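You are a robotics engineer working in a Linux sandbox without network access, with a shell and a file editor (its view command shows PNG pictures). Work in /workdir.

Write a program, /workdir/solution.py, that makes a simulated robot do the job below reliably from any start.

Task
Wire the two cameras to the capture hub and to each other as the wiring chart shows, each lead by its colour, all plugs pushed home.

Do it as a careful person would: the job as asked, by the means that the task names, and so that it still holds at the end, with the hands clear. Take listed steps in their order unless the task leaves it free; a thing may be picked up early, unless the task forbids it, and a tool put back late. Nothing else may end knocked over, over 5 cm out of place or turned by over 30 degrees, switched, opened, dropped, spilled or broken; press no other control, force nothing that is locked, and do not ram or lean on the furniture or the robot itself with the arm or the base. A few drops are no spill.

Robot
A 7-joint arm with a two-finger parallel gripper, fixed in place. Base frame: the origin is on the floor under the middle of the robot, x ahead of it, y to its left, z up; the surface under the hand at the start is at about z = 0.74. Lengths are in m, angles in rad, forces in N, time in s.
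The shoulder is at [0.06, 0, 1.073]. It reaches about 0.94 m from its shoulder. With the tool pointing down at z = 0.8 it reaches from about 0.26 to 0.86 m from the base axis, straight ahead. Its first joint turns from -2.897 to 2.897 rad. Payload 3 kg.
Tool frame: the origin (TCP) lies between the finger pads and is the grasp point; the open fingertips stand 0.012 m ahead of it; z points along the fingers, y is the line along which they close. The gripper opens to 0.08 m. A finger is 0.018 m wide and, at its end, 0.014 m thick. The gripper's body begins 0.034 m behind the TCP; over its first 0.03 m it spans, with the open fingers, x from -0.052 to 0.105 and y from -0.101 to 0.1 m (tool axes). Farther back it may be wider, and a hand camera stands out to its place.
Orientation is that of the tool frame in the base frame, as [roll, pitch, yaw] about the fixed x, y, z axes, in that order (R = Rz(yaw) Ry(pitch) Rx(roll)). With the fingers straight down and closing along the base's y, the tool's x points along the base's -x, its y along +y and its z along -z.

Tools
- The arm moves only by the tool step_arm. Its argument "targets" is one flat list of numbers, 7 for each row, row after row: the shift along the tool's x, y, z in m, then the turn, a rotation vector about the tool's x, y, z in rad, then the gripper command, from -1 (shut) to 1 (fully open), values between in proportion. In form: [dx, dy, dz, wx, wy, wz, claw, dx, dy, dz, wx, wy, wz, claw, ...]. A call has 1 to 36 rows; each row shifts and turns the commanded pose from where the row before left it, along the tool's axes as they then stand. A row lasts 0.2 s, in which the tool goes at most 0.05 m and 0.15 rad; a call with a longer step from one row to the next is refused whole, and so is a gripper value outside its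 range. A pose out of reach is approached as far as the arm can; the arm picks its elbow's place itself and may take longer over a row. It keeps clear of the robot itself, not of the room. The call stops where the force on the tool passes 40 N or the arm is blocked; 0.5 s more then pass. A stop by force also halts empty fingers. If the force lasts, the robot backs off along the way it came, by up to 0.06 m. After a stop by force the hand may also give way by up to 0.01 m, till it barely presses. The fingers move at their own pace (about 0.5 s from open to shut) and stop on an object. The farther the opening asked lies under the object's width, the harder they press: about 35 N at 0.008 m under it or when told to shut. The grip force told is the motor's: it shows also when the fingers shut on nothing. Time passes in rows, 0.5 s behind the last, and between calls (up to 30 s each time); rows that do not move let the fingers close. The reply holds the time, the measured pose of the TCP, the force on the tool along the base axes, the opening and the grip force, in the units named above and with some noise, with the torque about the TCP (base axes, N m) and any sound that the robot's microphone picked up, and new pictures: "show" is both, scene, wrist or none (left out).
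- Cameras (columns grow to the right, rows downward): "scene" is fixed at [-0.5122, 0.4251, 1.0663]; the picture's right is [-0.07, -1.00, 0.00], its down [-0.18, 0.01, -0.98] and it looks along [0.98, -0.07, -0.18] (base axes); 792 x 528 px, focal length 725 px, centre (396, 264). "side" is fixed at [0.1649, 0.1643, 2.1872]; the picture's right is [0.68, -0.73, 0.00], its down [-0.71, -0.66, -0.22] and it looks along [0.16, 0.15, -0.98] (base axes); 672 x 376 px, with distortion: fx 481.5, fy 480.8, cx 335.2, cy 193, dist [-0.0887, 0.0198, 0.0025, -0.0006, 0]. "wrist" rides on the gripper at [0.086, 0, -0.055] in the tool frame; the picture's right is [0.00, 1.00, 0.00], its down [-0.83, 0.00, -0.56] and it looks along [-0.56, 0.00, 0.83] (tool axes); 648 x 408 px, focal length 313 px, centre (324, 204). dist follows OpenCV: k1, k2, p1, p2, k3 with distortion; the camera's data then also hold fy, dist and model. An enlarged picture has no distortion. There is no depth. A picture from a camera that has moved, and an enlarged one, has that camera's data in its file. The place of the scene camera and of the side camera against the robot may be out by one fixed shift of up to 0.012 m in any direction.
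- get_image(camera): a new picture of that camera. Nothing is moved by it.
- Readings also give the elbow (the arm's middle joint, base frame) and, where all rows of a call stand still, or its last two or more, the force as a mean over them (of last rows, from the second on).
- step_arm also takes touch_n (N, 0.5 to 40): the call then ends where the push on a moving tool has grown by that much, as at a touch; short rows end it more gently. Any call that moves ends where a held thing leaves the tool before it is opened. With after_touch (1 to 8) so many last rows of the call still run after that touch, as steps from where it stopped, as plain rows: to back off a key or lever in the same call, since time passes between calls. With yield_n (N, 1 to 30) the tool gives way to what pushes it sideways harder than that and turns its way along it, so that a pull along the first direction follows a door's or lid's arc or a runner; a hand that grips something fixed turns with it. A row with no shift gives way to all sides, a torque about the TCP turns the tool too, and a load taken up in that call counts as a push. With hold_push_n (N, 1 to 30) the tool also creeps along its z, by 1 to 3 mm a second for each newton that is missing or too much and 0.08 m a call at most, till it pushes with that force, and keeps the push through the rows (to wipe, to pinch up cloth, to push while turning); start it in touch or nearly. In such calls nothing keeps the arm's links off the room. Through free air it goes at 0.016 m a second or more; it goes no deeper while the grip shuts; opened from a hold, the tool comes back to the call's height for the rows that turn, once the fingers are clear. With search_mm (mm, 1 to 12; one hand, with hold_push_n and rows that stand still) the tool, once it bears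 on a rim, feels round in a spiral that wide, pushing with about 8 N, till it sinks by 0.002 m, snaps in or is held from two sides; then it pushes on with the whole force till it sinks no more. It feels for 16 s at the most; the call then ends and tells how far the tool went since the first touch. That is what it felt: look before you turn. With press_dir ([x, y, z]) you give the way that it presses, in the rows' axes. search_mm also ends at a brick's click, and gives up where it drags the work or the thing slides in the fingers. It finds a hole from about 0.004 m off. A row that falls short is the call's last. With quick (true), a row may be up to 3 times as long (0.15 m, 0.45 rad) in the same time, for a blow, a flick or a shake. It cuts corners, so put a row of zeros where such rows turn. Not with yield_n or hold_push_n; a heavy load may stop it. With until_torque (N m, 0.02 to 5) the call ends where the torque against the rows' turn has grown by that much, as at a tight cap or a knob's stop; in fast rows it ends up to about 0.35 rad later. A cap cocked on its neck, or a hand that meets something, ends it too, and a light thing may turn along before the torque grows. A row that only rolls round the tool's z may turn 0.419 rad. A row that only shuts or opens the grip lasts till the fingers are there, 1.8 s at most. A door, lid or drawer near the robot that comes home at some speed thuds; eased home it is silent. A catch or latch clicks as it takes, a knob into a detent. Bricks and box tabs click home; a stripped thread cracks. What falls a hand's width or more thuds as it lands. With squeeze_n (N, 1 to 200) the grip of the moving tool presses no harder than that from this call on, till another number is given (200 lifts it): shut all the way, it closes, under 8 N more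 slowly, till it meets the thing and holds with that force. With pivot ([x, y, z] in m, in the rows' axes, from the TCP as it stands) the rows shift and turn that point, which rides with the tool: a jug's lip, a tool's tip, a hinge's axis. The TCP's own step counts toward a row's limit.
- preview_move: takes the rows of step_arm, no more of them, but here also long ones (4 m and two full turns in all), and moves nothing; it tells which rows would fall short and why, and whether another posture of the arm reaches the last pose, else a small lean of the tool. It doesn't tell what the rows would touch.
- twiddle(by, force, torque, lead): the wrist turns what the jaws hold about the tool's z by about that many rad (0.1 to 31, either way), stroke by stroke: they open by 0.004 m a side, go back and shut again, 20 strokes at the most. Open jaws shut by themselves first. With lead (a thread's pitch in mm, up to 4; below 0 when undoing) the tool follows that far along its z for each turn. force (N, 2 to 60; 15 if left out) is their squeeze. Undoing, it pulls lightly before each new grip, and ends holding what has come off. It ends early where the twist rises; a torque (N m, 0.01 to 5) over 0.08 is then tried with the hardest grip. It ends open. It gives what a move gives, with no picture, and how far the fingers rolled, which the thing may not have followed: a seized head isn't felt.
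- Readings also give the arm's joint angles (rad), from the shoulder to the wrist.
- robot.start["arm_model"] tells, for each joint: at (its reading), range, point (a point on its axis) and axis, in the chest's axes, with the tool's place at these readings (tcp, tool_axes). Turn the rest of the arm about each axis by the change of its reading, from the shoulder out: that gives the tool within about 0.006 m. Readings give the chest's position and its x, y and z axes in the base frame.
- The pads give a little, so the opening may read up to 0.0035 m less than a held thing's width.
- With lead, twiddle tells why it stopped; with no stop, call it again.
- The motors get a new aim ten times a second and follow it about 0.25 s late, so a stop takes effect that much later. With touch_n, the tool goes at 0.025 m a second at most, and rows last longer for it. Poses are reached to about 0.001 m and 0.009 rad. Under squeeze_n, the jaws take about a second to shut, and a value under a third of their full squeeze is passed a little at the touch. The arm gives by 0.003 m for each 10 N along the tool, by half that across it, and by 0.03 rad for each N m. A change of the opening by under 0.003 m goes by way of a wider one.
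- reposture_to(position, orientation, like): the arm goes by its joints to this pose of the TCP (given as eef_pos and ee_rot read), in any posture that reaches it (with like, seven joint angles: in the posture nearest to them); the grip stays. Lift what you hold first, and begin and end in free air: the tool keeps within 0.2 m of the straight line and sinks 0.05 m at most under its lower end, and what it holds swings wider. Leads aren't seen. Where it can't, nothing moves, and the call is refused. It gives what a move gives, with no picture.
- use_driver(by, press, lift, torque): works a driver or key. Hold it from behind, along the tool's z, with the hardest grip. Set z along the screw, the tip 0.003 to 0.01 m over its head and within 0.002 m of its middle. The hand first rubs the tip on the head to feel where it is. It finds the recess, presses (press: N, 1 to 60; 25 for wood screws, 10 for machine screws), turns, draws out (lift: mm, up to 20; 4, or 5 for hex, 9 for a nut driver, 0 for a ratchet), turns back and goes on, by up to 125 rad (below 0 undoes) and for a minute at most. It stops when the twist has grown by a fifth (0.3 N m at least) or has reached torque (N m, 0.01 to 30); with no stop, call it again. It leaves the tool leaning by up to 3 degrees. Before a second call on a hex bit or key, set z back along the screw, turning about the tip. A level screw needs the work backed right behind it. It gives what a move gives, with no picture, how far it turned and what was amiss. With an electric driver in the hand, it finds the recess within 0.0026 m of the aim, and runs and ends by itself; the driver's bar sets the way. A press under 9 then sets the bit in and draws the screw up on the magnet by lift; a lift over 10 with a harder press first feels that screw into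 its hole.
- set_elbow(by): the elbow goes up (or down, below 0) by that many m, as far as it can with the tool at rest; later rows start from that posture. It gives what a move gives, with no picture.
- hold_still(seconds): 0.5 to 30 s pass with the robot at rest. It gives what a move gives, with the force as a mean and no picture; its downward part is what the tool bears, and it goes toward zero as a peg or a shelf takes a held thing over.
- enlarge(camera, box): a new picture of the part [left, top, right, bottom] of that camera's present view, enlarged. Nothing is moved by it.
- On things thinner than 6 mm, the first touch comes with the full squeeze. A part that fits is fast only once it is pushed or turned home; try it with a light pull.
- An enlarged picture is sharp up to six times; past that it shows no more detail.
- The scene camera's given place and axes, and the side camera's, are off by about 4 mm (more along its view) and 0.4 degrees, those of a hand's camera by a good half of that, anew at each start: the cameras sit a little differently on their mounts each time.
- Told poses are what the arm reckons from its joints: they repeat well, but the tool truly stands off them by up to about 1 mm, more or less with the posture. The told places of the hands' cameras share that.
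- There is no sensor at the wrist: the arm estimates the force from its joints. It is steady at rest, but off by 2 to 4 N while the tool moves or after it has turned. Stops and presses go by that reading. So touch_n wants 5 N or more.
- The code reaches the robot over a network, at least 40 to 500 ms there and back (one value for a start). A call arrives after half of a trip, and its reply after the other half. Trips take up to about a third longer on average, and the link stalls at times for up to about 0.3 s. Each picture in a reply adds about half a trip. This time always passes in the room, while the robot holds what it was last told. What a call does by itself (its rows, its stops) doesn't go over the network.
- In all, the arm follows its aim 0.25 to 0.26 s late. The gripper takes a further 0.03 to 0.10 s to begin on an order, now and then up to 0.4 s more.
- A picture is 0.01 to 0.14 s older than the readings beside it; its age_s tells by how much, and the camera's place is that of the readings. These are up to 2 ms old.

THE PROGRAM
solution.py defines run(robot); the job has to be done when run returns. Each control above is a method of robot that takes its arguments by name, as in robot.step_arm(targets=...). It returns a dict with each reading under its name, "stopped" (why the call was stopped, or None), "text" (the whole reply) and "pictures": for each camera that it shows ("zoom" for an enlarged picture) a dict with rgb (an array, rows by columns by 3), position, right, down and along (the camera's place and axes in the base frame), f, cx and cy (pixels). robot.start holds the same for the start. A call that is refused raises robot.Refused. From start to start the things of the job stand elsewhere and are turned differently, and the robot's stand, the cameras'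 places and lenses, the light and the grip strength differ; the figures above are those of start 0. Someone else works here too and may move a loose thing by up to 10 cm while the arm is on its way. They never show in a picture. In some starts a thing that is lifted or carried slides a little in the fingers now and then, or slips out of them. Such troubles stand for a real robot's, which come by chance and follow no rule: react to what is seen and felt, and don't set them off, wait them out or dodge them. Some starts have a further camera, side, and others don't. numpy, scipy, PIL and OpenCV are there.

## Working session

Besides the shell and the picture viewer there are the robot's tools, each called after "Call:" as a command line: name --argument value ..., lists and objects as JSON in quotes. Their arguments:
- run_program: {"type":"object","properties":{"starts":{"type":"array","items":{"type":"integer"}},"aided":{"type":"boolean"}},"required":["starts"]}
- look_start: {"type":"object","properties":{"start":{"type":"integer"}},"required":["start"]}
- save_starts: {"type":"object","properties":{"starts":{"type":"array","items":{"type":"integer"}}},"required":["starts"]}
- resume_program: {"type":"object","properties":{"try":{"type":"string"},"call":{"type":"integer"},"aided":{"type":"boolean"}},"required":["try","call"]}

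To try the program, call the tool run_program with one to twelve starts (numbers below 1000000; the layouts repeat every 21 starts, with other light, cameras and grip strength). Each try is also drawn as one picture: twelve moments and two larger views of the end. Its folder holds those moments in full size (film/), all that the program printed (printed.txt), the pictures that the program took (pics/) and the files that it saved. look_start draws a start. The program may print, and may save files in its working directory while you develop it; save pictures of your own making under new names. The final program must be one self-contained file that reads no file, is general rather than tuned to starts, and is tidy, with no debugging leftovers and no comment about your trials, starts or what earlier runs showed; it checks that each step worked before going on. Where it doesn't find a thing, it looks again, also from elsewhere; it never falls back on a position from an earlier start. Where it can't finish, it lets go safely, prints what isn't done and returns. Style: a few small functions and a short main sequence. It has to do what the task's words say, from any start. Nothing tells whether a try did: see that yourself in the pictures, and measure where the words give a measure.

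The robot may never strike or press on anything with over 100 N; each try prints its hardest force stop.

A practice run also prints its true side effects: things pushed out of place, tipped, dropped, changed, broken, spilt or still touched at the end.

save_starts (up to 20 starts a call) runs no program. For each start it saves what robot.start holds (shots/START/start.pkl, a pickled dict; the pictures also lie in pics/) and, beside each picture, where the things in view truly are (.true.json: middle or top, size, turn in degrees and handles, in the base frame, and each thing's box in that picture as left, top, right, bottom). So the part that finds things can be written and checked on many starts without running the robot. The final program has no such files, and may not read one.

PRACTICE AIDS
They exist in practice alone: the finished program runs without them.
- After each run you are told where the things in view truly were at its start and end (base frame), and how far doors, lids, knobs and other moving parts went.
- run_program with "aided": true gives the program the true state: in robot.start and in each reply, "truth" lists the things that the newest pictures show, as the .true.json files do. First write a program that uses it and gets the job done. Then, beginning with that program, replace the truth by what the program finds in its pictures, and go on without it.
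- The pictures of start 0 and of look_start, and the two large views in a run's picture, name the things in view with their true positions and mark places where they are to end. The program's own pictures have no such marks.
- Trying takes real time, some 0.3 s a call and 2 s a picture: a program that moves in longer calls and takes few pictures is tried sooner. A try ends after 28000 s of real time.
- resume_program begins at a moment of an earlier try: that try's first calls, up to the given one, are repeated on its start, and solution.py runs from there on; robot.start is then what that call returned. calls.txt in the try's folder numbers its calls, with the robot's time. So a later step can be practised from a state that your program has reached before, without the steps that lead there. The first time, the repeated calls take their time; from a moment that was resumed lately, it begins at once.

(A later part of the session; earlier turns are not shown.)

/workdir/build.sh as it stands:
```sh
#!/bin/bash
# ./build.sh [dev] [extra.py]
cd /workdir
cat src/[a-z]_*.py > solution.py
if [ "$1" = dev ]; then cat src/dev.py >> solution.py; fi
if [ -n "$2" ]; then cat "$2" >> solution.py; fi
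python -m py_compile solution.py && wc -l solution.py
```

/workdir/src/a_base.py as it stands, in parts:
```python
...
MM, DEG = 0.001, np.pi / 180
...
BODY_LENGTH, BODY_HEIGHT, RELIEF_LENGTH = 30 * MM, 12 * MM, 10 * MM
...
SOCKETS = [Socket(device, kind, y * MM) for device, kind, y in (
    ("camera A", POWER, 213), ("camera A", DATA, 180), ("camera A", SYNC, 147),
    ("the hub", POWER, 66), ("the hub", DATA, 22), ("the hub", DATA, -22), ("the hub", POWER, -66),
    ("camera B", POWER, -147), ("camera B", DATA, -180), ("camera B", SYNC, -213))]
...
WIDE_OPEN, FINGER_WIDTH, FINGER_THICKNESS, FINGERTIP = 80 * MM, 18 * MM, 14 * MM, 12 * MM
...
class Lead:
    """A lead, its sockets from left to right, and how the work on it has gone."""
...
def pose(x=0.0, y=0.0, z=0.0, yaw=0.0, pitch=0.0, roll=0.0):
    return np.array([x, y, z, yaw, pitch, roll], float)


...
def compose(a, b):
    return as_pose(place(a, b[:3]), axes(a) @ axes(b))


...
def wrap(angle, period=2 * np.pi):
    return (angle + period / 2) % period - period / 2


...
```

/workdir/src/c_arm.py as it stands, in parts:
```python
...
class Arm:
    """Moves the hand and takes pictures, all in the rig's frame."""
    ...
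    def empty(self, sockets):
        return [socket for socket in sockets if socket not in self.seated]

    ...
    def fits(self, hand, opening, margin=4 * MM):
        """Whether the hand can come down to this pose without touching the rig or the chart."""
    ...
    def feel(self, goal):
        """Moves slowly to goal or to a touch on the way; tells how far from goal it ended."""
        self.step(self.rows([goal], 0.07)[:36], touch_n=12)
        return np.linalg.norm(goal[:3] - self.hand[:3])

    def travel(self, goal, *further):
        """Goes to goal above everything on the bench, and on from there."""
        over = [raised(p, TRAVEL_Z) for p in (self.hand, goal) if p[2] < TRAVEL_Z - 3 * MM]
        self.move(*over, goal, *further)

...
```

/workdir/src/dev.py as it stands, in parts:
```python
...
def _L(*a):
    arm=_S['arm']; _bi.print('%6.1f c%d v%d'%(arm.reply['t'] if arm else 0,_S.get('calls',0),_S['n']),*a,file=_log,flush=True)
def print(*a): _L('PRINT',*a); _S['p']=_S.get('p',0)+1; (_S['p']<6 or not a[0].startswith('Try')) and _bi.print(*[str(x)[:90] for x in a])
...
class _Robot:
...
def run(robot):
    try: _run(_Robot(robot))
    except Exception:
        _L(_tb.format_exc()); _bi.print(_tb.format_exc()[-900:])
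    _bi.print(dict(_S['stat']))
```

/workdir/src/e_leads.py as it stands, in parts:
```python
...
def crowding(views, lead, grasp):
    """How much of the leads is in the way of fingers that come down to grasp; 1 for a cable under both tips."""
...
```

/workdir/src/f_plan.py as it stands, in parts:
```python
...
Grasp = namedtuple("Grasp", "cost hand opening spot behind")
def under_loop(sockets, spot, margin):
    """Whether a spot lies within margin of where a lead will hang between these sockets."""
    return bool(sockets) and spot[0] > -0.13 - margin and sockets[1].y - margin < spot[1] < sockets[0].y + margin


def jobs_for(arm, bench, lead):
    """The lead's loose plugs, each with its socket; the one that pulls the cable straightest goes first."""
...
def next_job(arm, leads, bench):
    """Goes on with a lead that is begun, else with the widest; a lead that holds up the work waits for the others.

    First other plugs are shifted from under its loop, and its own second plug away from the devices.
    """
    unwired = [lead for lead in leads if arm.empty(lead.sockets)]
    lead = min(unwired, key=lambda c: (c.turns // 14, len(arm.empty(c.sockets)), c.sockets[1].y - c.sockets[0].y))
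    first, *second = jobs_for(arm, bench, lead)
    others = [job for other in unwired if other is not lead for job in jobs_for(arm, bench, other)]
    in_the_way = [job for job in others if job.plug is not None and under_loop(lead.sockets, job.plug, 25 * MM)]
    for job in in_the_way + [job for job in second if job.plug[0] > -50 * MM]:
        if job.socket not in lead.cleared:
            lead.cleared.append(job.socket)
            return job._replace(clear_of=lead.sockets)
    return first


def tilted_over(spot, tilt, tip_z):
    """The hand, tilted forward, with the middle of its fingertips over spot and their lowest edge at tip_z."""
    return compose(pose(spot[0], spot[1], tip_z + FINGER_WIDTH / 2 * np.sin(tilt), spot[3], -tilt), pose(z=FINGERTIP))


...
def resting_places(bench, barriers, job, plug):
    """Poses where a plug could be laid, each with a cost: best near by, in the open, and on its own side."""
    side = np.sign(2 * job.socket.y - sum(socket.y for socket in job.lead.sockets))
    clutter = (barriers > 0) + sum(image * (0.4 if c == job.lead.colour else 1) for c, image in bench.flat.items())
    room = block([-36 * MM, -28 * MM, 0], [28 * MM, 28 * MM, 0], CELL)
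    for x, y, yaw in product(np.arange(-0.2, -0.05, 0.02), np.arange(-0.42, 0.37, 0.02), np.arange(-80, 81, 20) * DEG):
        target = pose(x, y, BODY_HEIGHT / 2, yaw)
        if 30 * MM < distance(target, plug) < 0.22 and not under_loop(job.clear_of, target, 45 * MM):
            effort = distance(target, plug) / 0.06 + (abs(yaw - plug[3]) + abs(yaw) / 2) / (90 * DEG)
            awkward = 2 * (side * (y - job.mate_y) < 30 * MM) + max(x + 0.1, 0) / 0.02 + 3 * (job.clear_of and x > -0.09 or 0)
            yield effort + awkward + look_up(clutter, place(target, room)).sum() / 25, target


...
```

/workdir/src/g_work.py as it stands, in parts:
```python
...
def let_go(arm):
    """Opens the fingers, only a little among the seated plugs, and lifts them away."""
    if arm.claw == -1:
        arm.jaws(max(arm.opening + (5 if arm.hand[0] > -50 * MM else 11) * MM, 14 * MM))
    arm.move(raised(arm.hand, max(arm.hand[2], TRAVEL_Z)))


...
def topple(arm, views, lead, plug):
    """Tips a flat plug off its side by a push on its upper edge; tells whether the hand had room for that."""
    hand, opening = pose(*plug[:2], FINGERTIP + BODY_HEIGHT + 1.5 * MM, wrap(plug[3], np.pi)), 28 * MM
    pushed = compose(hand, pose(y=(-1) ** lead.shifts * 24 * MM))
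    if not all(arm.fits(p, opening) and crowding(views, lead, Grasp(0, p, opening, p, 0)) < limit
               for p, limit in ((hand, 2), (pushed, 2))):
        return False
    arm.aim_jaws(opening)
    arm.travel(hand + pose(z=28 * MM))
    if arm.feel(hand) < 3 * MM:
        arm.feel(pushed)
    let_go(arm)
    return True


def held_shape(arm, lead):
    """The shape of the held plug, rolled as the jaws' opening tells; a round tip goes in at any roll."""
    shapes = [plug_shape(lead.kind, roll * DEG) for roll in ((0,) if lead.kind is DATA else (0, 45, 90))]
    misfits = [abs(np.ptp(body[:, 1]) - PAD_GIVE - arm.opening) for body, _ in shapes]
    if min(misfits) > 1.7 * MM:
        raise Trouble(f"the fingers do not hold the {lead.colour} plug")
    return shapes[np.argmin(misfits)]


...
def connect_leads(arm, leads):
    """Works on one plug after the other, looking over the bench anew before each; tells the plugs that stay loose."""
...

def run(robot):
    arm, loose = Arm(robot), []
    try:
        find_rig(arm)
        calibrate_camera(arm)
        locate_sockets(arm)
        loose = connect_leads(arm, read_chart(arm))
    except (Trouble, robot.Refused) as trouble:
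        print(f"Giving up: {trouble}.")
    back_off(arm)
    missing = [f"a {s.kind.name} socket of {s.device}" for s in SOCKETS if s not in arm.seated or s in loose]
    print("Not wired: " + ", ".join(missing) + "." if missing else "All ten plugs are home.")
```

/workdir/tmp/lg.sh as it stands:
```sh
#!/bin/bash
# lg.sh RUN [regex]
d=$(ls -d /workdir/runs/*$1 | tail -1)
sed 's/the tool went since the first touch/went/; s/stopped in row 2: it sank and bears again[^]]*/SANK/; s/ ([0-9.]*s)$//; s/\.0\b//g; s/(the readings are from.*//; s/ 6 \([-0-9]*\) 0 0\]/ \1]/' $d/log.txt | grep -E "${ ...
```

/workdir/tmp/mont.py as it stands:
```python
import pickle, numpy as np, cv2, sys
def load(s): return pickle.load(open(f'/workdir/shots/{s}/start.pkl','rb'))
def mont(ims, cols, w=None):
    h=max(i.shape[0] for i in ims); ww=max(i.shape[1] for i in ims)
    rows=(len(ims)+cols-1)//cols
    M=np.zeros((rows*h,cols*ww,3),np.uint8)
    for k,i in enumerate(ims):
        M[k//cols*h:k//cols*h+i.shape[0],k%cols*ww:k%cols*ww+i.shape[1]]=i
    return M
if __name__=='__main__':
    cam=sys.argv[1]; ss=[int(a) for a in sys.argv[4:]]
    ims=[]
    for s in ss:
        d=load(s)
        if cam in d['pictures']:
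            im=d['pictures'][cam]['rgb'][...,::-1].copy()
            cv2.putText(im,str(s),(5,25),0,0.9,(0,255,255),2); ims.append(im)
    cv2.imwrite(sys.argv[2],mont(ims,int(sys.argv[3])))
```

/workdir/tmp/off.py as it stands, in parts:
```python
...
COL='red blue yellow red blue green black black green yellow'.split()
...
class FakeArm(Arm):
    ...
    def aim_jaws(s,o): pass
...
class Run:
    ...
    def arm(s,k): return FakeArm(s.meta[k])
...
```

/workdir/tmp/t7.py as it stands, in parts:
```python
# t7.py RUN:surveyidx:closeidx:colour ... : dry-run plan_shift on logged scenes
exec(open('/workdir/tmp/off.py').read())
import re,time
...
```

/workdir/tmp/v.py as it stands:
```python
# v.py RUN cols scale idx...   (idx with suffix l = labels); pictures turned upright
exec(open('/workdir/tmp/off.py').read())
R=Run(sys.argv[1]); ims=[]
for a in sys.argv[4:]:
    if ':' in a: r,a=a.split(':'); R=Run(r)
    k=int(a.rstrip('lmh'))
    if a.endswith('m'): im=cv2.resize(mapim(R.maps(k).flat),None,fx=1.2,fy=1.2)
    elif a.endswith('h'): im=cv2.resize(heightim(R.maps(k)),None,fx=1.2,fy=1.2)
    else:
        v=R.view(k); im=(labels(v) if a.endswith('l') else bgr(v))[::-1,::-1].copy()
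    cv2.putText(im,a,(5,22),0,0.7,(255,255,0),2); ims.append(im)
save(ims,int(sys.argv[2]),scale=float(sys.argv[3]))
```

View /workdir/tmp/a.png

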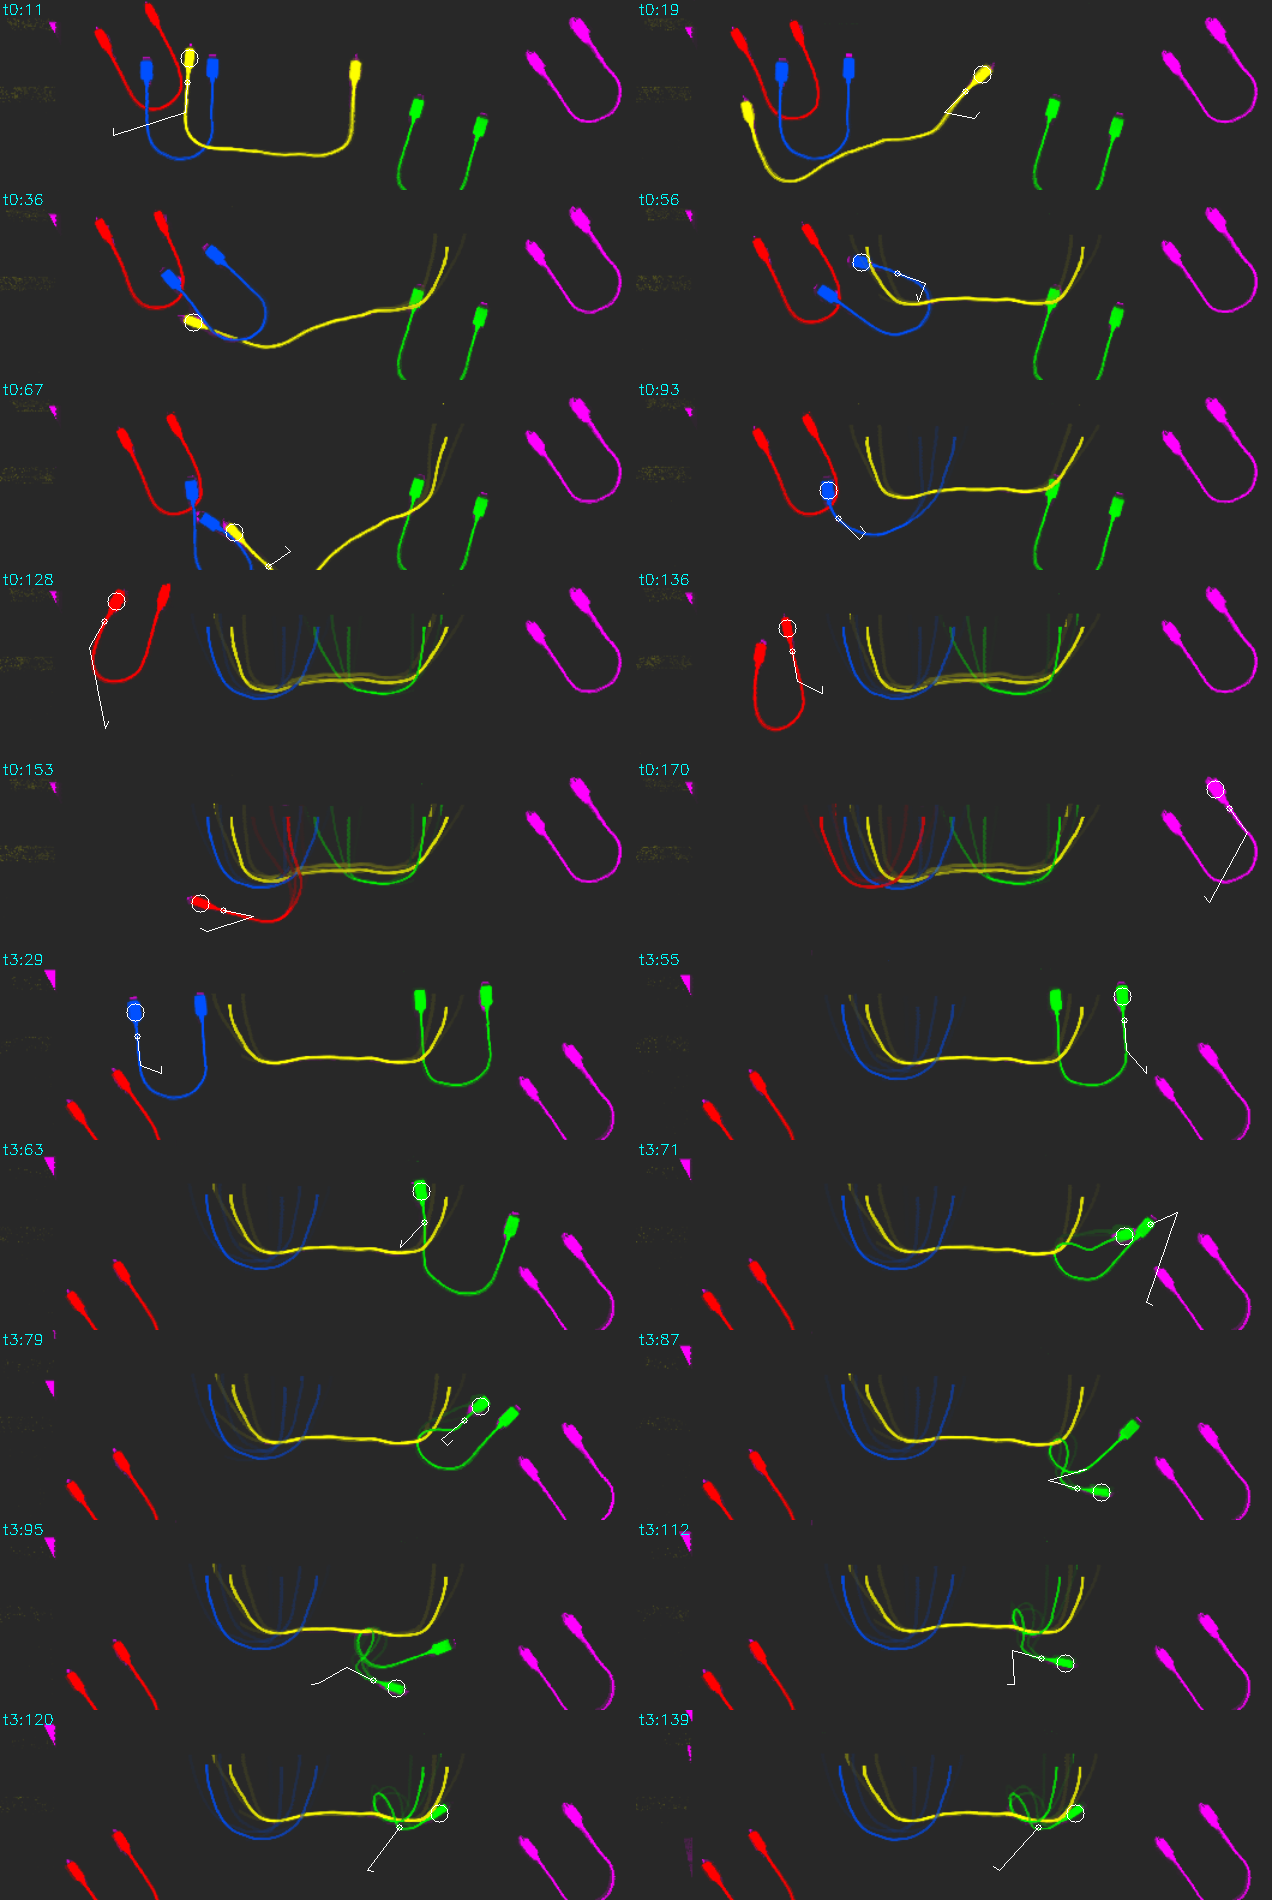

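```bash
cd /workdir; python - <<'E'
p='/workdir/src/f_plan.py'; s=open(p).read()
a=s.index("    First other plugs are shifted"); b=s.index("def tilted_over")
s=s[:a]+'''    First the plugs of other leads are shifted from under its loop, each of them once.
    """
    unwired = [lead for lead in leads if arm.empty(lead.sockets)]
    lead = min(unwired, key=lambda c: (c.turns // 14, len(arm.empty(c.sockets)), c.sockets[1].y - c.sockets[0].y))
    for job in (job for other in unwired if other is not lead for job in jobs_for(arm, bench, other)):
        if job.plug is not None and under_loop(lead.sockets, job.plug, 25 * MM) and job.socket not in lead.cleared:
            lead.cleared.append(job.socket)
            return job._replace(clear_of=lead.sockets)
    return jobs_for(arm, bench, lead)[0]


'''+s[b:]
s=s.replace(" + 3 * (job.clear_of and x > -0.09 or 0)","")
open(p,'w').write(s)
E
cat > tmp/mkresume.py <<'E'
# mkresume.py RUN viewidx 'code' -> tmp/resume.py (dev only)
exec(open('/workdir/tmp/off.py').read())
m=Run(sys.argv[1]).meta[int(sys.argv[2])]; body=sys.argv[3] if len(sys.argv)>3 else 'print(connect_leads(arm,leads), len(arm.seated))'
open('/workdir/tmp/resume.py','w').write(f'''

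def run(robot):
    robot=_Robot(robot); arm=Arm(robot); COL={COL!r}
    arm.frame=np.array({m['frame'].tolist()}); arm.mount_error=np.array({m['mount_error'].tolist()}); arm.white=np.array({m['white'].tolist()})
    arm.seated={{SOCKETS[i]:COL[i] for i in {m['seated']}}}
    leads=[Lead(c,[s for s,k in zip(SOCKETS,COL) if k==c],SOCKETS[COL.index(c)].kind) for c in dict.fromkeys(COL)]
    try:
'''+''.join('        '+l+'\n' for l in body.split('\n'))+'''    except Exception:
        _L(_tb.format_exc()); _bi.print(_tb.format_exc()[-900:])
    _bi.print(dict(_S['stat']))
''')
E
python tmp/mkresume.py 012_start3 86 'for _ in range(7):
    try:
        bench=survey(arm); job=next_job(arm,leads,bench)
        if job.lead.colour!="green": break
        do_job(arm,bench,job)
    except Trouble as t: print("Trying",t); job.lead.setbacks+=1; back_off(arm)'
./build.sh dev tmp/resume.py; sed -n 228,246p runs/012_start3/calls.txt | cut -c1-100
```

```text
1136 solution.py
228 345.2 s step_arm
229 346.8 s step_arm
230 350.8 s step_arm
231 352.5 s step_arm
232 354.1 s step_arm
233 355.5 s step_arm
234 357.4 s step_arm
235 357.5 s get_image
236 359.7 s step_arm
237 359.7 s get_image
238 361.9 s step_arm
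239 362.0 s get_image
240 364.6 s step_arm
241 364.7 s get_image
242 366.5 s step_arm
243 366.5 s get_image
244 372.0 s step_arm
245 372.0 s get_image
246 373.4 s step_arm
```

Call:
resume_program --try "012_start3" --call 233 --aided true

```text
start 3: the program ran to its end; ended at 649 s after 201 calls; force stops 0; side effects: none; picture: runs/013_start3/film.png
truly, at the start (base frame, m): red lead middle [0.148, 0.631, 0.742]; red plug middle [0.12, 0.73, 0.746], turned -10.0 degrees; red plug middle [0.21, 0.714, 0.746], turned -10.0 degrees; blue lead middle [0.287, 0.67, 0.743]; blue plug middle [0.307, 0.778, 0.746], turned -40.0 degrees; blue plug middle [0.391, 0.707, 0.746], turned -40.0 degrees; yellow lead middle [0.39, 0.457, 0.743]; yellow plug middle [0.389, 0.637, 0.746], turned -50.0 degrees; yellow plug middle [0.567, 0.426, 0.746], turned -50.0 degrees; green lead middle [0.635, 0.348, 0.743]; green plug middle [0.656, 0.455, 0.746], turned -41.0 degrees; green plug middle [0.739, 0.383, 0.746], turned -41.0 degrees; black lead middle [0.715, 0.127, 0.743]; black plug middle [0.682, 0.224, 0.746], turned -8.0 degrees; black plug middle [0.773, 0.212, 0.746], turned -8.0 degrees
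truly, at the end (base frame, m): red lead middle [0.146, 0.63, 0.741]; red plug middle [0.12, 0.73, 0.746], turned -10.0 degrees; red plug middle [0.209, 0.712, 0.746], turned -13.0 degrees; blue lead middle [0.402, 0.586, 0.78]; blue plug middle [0.41, 0.707, 0.79], turned -45.0 degrees; blue plug middle [0.521, 0.595, 0.79], turned -45.0 degrees; yellow lead middle [0.506, 0.49, 0.759]; yellow plug middle [0.435, 0.685, 0.79], turned -44.0 degrees; yellow plug middle [0.689, 0.43, 0.79], turned -44.0 degrees; green lead middle [0.56, 0.413, 0.762]; green plug middle [0.571, 0.363, 0.749], turned -84.0 degrees; green plug middle [0.664, 0.452, 0.79], turned -45.0 degrees; black lead middle [0.715, 0.127, 0.743]; black plug middle [0.682, 0.224, 0.746], turned -8.0 degrees; black plug middle [0.773, 0.212, 0.746], turned -8.0 degrees; wiring chart middle [0.757, 0.731, 0.873], turned -47.0 degrees
{'topple': 5, 'shift': 6, 'push_True': 1}
```

```bash
cd /workdir; tmp/lg.sh 013_start3 '>>>|PRINT|COVER|pop|topple|plan_shift|measure_plug|step|push_home'; python - <<'E'
import re,subprocess
ks=[int(m[1])-1 for m in re.finditer(r'v(\d+) measure_plug',open('/workdir/runs/013_start3/log.txt').read())]
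subprocess.run(['python','/workdir/tmp/v.py','013_start3','4','0.5']+[str(k-1) for k in ks])
E
```

```text
 366.2 c10 v5 next_job >>> green [-202 -244 6 -96] -> 5 
 374.6 c16 v8 measure_plug [-204.1 -245.8 10.4 -98.3 -0.4 -86.9] q 0.88 ERR [0.8 -0.2 1.4 38.7] tilt 90
 374.6 c16 v8 topple False
 379.5 c22 v11 plan_shift [-197.7 -206.3 18.2 75 -0] open 15 behind 40 cost 2.1 crowd 0 n5 z34 -> [-166.3 -220.5 15 92.8]
 408.1 c39 v16 next_job >>> green [-160 -258 6 -84] -> 5 
 416.6 c45 v19 measure_plug [-160.4 -257.7 9.5 -81.5 1.6 -87.6] q 0.86 ERR [1 0.1 0.5 5.5] tilt 90
 416.6 c45 v19 topple False
 421.8 c51 v22 plan_shift [-165.4 -218 17.2 -90 -0] open 16 behind 40 cost 2.4 crowd 0.2 n5 z33 -> [-206 -200.5 15 -87.2]
 449.7 c68 v27 next_job >>> green [-196 -230 6 -84] -> 5 
 458.6 c74 v30 measure_plug [-196.1 -230.8 9.1 -84.8 1.9 -88] q 0.88 ERR [1 0.1 0.1 34.2] tilt 90
 464.1 c80 v33 plan_shift [-198.3 -190.9 18 -90 -0] open 17 behind 40 cost 2.2 crowd 0 n5 z34 -> [-205.5 -80.5 15 -90.7]
 492.6 c97 v38 next_job >>> green [-212 -98 6 -120] -> 5 
 500.7 c103 v41 measure_plug [-212.1 -98.1 9.3 -123.2 0.6 -88.3] q 0.93 ERR [1.3 0.4 0.3 16.8] tilt 90
 500.7 c103 v41 topple False
 505.7 c109 v44 plan_shift [-190.3 -64.6 17.6 45 -0] open 18 behind 40 cost 1.9 crowd 0 n5 z34 -> [-207 -120.6 15 97.1]
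 535.1 c126 v49 next_job >>> green [-194 -148 6 -72] -> 5 
 543.5 c132 v52 measure_plug [-192.3 -150.8 9.8 -69.8 0.5 -88.1] q 0.86 ERR [0.8 0.1 0.8 -8.8] tilt 90
 543.5 c132 v52 topple False
 548.5 c138 v55 plan_shift [-205.3 -113.1 17 -75 -0] open 16 behind 40 cost 2.2 crowd 0.1 n5 z33 -> [-219.3 -5 15 -62.9]
 576 c155 v60 next_job >>> green [-166 -142 6 -72] -> 8 
 584.9 c161 v63 measure_plug [-166.9 -144.1 6.2 -76 2.2 -5.6] q 0.93 ERR [0.8 -0.1 0.2 1] tilt 90
 604.7 c170 v64    step [-18.2 -180 59 0 4.9 0.1] w 17 F [-2.2 -0.2  0.2] ['went: [0.0043, 0.0044, 0.0007]', 'heard: snap', 'SANK]
 604.7 c170 v64 push_home True off [0.5 -0.1 0.8 -0 1.6]
 617.6 c182 v69 next_job >>> green [-188 -140 6 -96] -> 5 
 625.7 c188 v72 measure_plug [-188.6 -140.3 9.3 -99.6 0.3 -87.8] q 0.90 ERR [1.1 0.2 0.3 -9.6] tilt 90
 625.7 c188 v72 topple False
 630.8 c194 v75 plan_shift [-182.3 -100.8 16.4 75 -0] open 17 behind 40 cost 1.9 crowd 0 n5 z32 -> [-167.2 -40.7 15 99.3]
```

View /workdir/tmp/a.png

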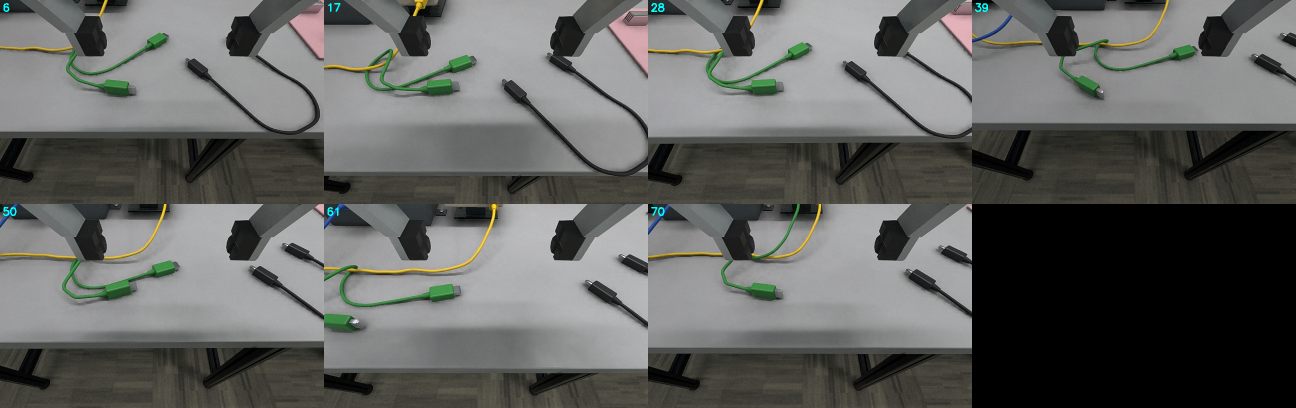

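```bash
cd /workdir; python - <<'E'
p='/workdir/src/g_work.py'; s=open(p).read()
a=s.index("    hand, opening = pose(*plug[:2], FINGERTIP"); b=s.index("def held_shape")
s=s[:a]+'''    hand = pose(*plug[:2], FINGERTIP + BODY_HEIGHT + 1.5 * MM, wrap(plug[3], np.pi))
    grasp = Grasp(0, hand, 26 * MM, plug, 0)
    if not arm.fits(hand, 74 * MM) or crowding(views, lead, grasp) > 3:
        return False
    arm.aim_jaws(grasp.opening)
    arm.travel(hand + pose(z=28 * MM))
    if arm.feel(hand) < 3 * MM:
        arm.feel(compose(hand, pose(y=(-1) ** lead.shifts * 24 * MM)))
    let_go(arm)
    return True


'''+s[b:]
open(p,'w').write(s)
E
python tmp/mkresume.py 012_start3 86 'for _ in range(5):
    try:
        bench=survey(arm); job=next_job(arm,leads,bench)
        if job.lead.colour!="green": break
        do_job(arm,bench,job)
    except Trouble as t: print("Trying",t); job.lead.setbacks+=1; back_off(arm)
# pull seated plugs out a little and let secure_seats repair them
for i,d in ((1,3),(2,4),(4,2.5),(9,7)):
    s=SOCKETS[i]; h=tilted_over(pose(-19*MM,s.y),6*DEG,SOCKET_Z-3.5*MM)
    close_on(arm,h,s.kind.width+5*MM,"x"); arm.move(arm.hand-pose((d+1)*MM),pace=0.1); let_go(arm)
print(secure_seats(arm))'
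./build.sh dev tmp/resume.py
```

```text
1140 solution.py
```

Call:
resume_program --try "012_start3" --call 233 --aided true

```text
start 3: the program ran to its end; ended at 542 s after 117 calls; force stops 0; side effects: rig blue lead a is still touched; picture: runs/014_start3/film.png
truly, at the start (base frame, m): red lead middle [0.148, 0.631, 0.742]; red plug middle [0.12, 0.73, 0.746], turned -10.0 degrees; red plug middle [0.21, 0.714, 0.746], turned -10.0 degrees; blue lead middle [0.287, 0.67, 0.743]; blue plug middle [0.307, 0.778, 0.746], turned -40.0 degrees; blue plug middle [0.391, 0.707, 0.746], turned -40.0 degrees; yellow lead middle [0.39, 0.457, 0.743]; yellow plug middle [0.389, 0.637, 0.746], turned -50.0 degrees; yellow plug middle [0.567, 0.426, 0.746], turned -50.0 degrees; green lead middle [0.635, 0.348, 0.743]; green plug middle [0.656, 0.455, 0.746], turned -41.0 degrees; green plug middle [0.739, 0.383, 0.746], turned -41.0 degrees; black lead middle [0.715, 0.127, 0.743]; black plug middle [0.682, 0.224, 0.746], turned -8.0 degrees; black plug middle [0.773, 0.212, 0.746], turned -8.0 degrees
truly, at the end (base frame, m): red lead middle [0.146, 0.63, 0.741]; red plug middle [0.12, 0.73, 0.746], turned -10.0 degrees; red plug middle [0.209, 0.712, 0.746], turned -13.0 degrees; blue lead middle [0.403, 0.586, 0.773]; blue plug middle [0.409, 0.706, 0.787], turned -44.0 degrees; blue plug middle [0.521, 0.595, 0.79], turned -45.0 degrees; yellow lead middle [0.501, 0.49, 0.76]; yellow plug middle [0.435, 0.685, 0.79], turned -43.0 degrees; yellow plug middle [0.689, 0.431, 0.79], turned -45.0 degrees; green lead middle [0.535, 0.373, 0.751]; green plug middle [0.497, 0.324, 0.749], turned -146.0 degrees; green plug middle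 [0.64, 0.32, 0.746], turned -107.0 degrees; black lead middle [0.715, 0.127, 0.743]; black plug middle [0.682, 0.224, 0.746], turned -8.0 degrees; black plug middle [0.773, 0.212, 0.746], turned -8.0 degrees; wiring chart middle [0.757, 0.731, 0.873], turned -47.0 degrees
Traceback (most recent call last):
  File "solution.py", line 1136, in run
    close_on(arm,h,s.kind.width+5*MM,"x"); arm.move(arm.hand-pose((d+1)*MM),pace=0.1); let_go(arm)
    ~~~~~~~~^^^^^^^^^^^^^^^^^^^^^^^^^^^^^
  File "solution.py", line 1082, in g
    try: r=f(*a,**k)
           ~^^^^^^^^
  File "solution.py", line 833, in close_on
    raise Trouble(f"something keeps the fingers off the {what}")
<run_path>.Trouble: something keeps the fingers off the x

{'topple': 4, 'shift': 1}
```

```bash
cd /workdir; tmp/lg.sh 014_start3 '>>>|PRINT|COVER|pop|topple|plan_shift|measure_plug|step|push_home|close_on'
```

```text
 366.2 c10 v5 next_job >>> green [-202 -244 6 -96] -> 5 
 376.6 c16 v8 measure_plug [-203.6 -245.6 9.4 -98 0.2 -88] q 0.70 ERR [1.3 0.1 0.4 39] tilt 90
 387.1 c20 v8 topple True
 398 c30 v13 next_job >>> green [-216 -240 6 -108] -> 5 
 406.7 c36 v16 measure_plug [-216.7 -241.8 8.7 -107.6 0.9 -88] q 0.92 ERR [1.5 0.4 -0.3 14.4] tilt 90
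 416.9 c40 v16 topple True
 429.4 c50 v21 next_job >>> green [-198 -250 6 -96] -> 5 
 439.5 c56 v24 measure_plug [-196.5 -248.9 9.1 -92.1 1.1 -87.7] q 0.92 ERR [1.3 -0.4 0.1 44.9] tilt 90
 445.6 c62 v27 plan_shift [-194.5 -209 17.6 75 -0] open 17 behind 40 cost 2.2 crowd 0.1 n5 z34 -> [-219.4 -125.1 15 112.8]
 454.2 c65 v27 close_on off [0.9 0.1 -0] w 2.7
 476.2 c79 v32 next_job >>> green [-224 -142 6 -108] -> 5 
 485.9 c85 v35 measure_plug [-222.9 -143.8 9.5 -108.5 0.1 -87.8] q 0.92 ERR [0.4 0.1 0.5 22.5] tilt 90
 496.1 c89 v35 topple True
 506.9 c99 v40 next_job >>> green [-206 -150 6 -96] -> 5 
 515.5 c105 v43 measure_plug [-204.9 -151.7 9.2 -95.1 0.8 -87.8] q 0.90 ERR [0.4 0.1 0.2 -2.1] tilt 90
 525.9 c109 v43 topple True
 533.8 c112 v43 close_on off [-0.1 -0.2 0.9] w 17
 542 c117 v43    step [-20.5 147.2 65.3 -0.1 -6.4 0.4] w 18 F [-2.3 -1.8  2. ] ['stopped in row 10: the force on the tool changed by as much as was asked; the commanded pose now lies on the r']
 542 c117 v43 close_on TROUBLE something keeps the fingers off the x
    close_on(arm,h,s.kind.width+5*MM,"x"); arm.move(arm.hand-pose((d+1)*MM),pace=0.1); let_go(arm)
  File "solution.py", line 833, in close_on
```

View /workdir/runs/014_start3/film.png

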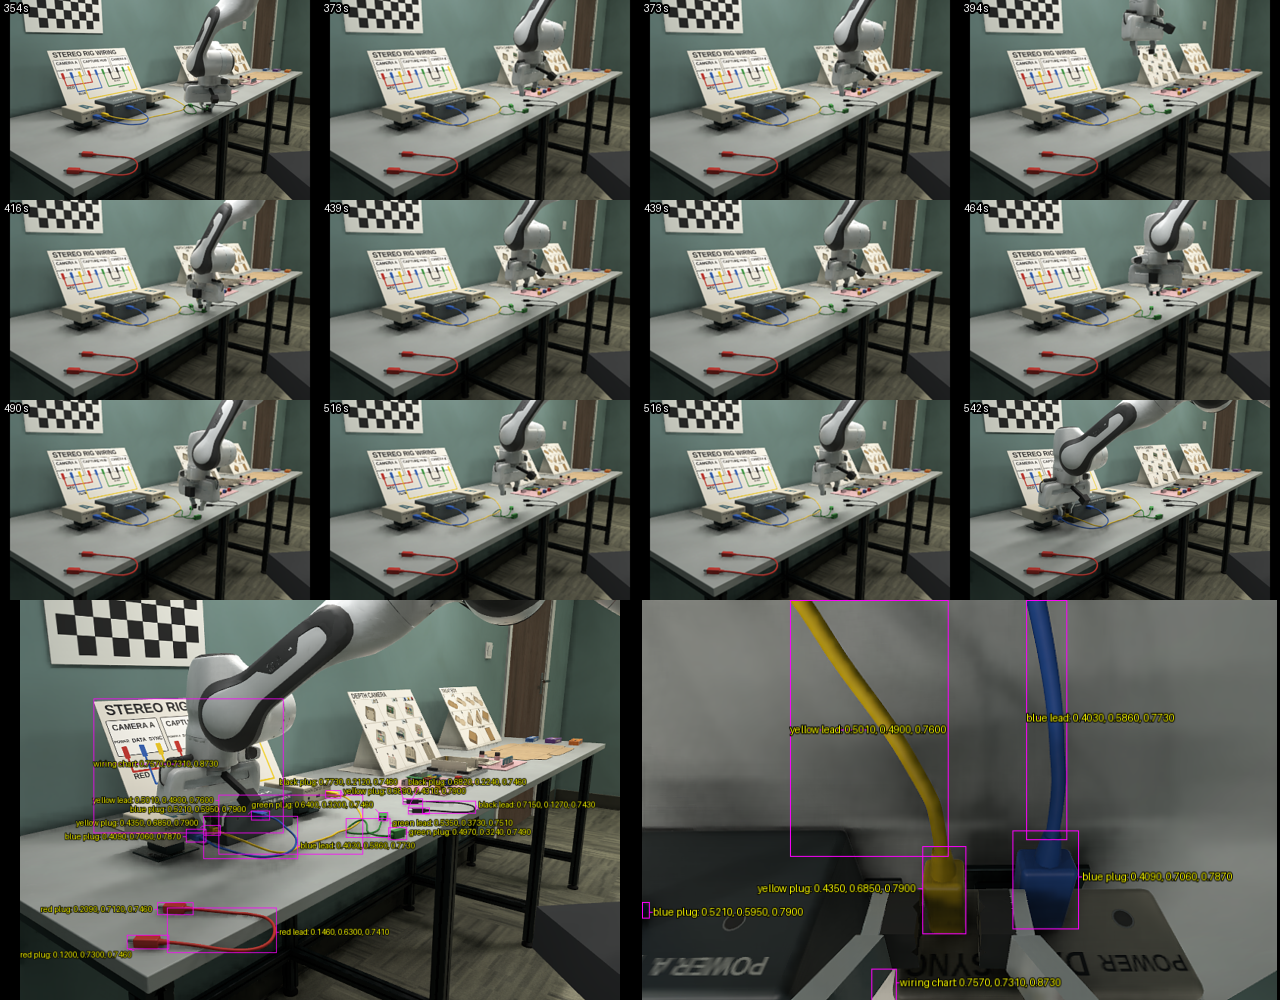

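```bash
cd /workdir && ls && cat build.sh && wc -l src/*.py
```

```text
__pycache__
build.sh
pics
runs
shots
solution.py
src
src_v2
start0
tmp
#!/bin/bash
# ./build.sh [dev] [extra.py]
cd /workdir
cat src/[a-z]_*.py > solution.py
if [ "$1" = dev ]; then cat src/dev.py >> solution.py; fi
if [ -n "$2" ]; then cat "$2" >> solution.py; fi
python -m py_compile solution.py && wc -l solution.py
  172 src/a_base.py
  162 src/b_view.py
  102 src/c_arm.py
  104 src/d_rig.py
   82 src/dev.py
  125 src/e_leads.py
  159 src/f_plan.py
  212 src/g_work.py
 1118 total
```

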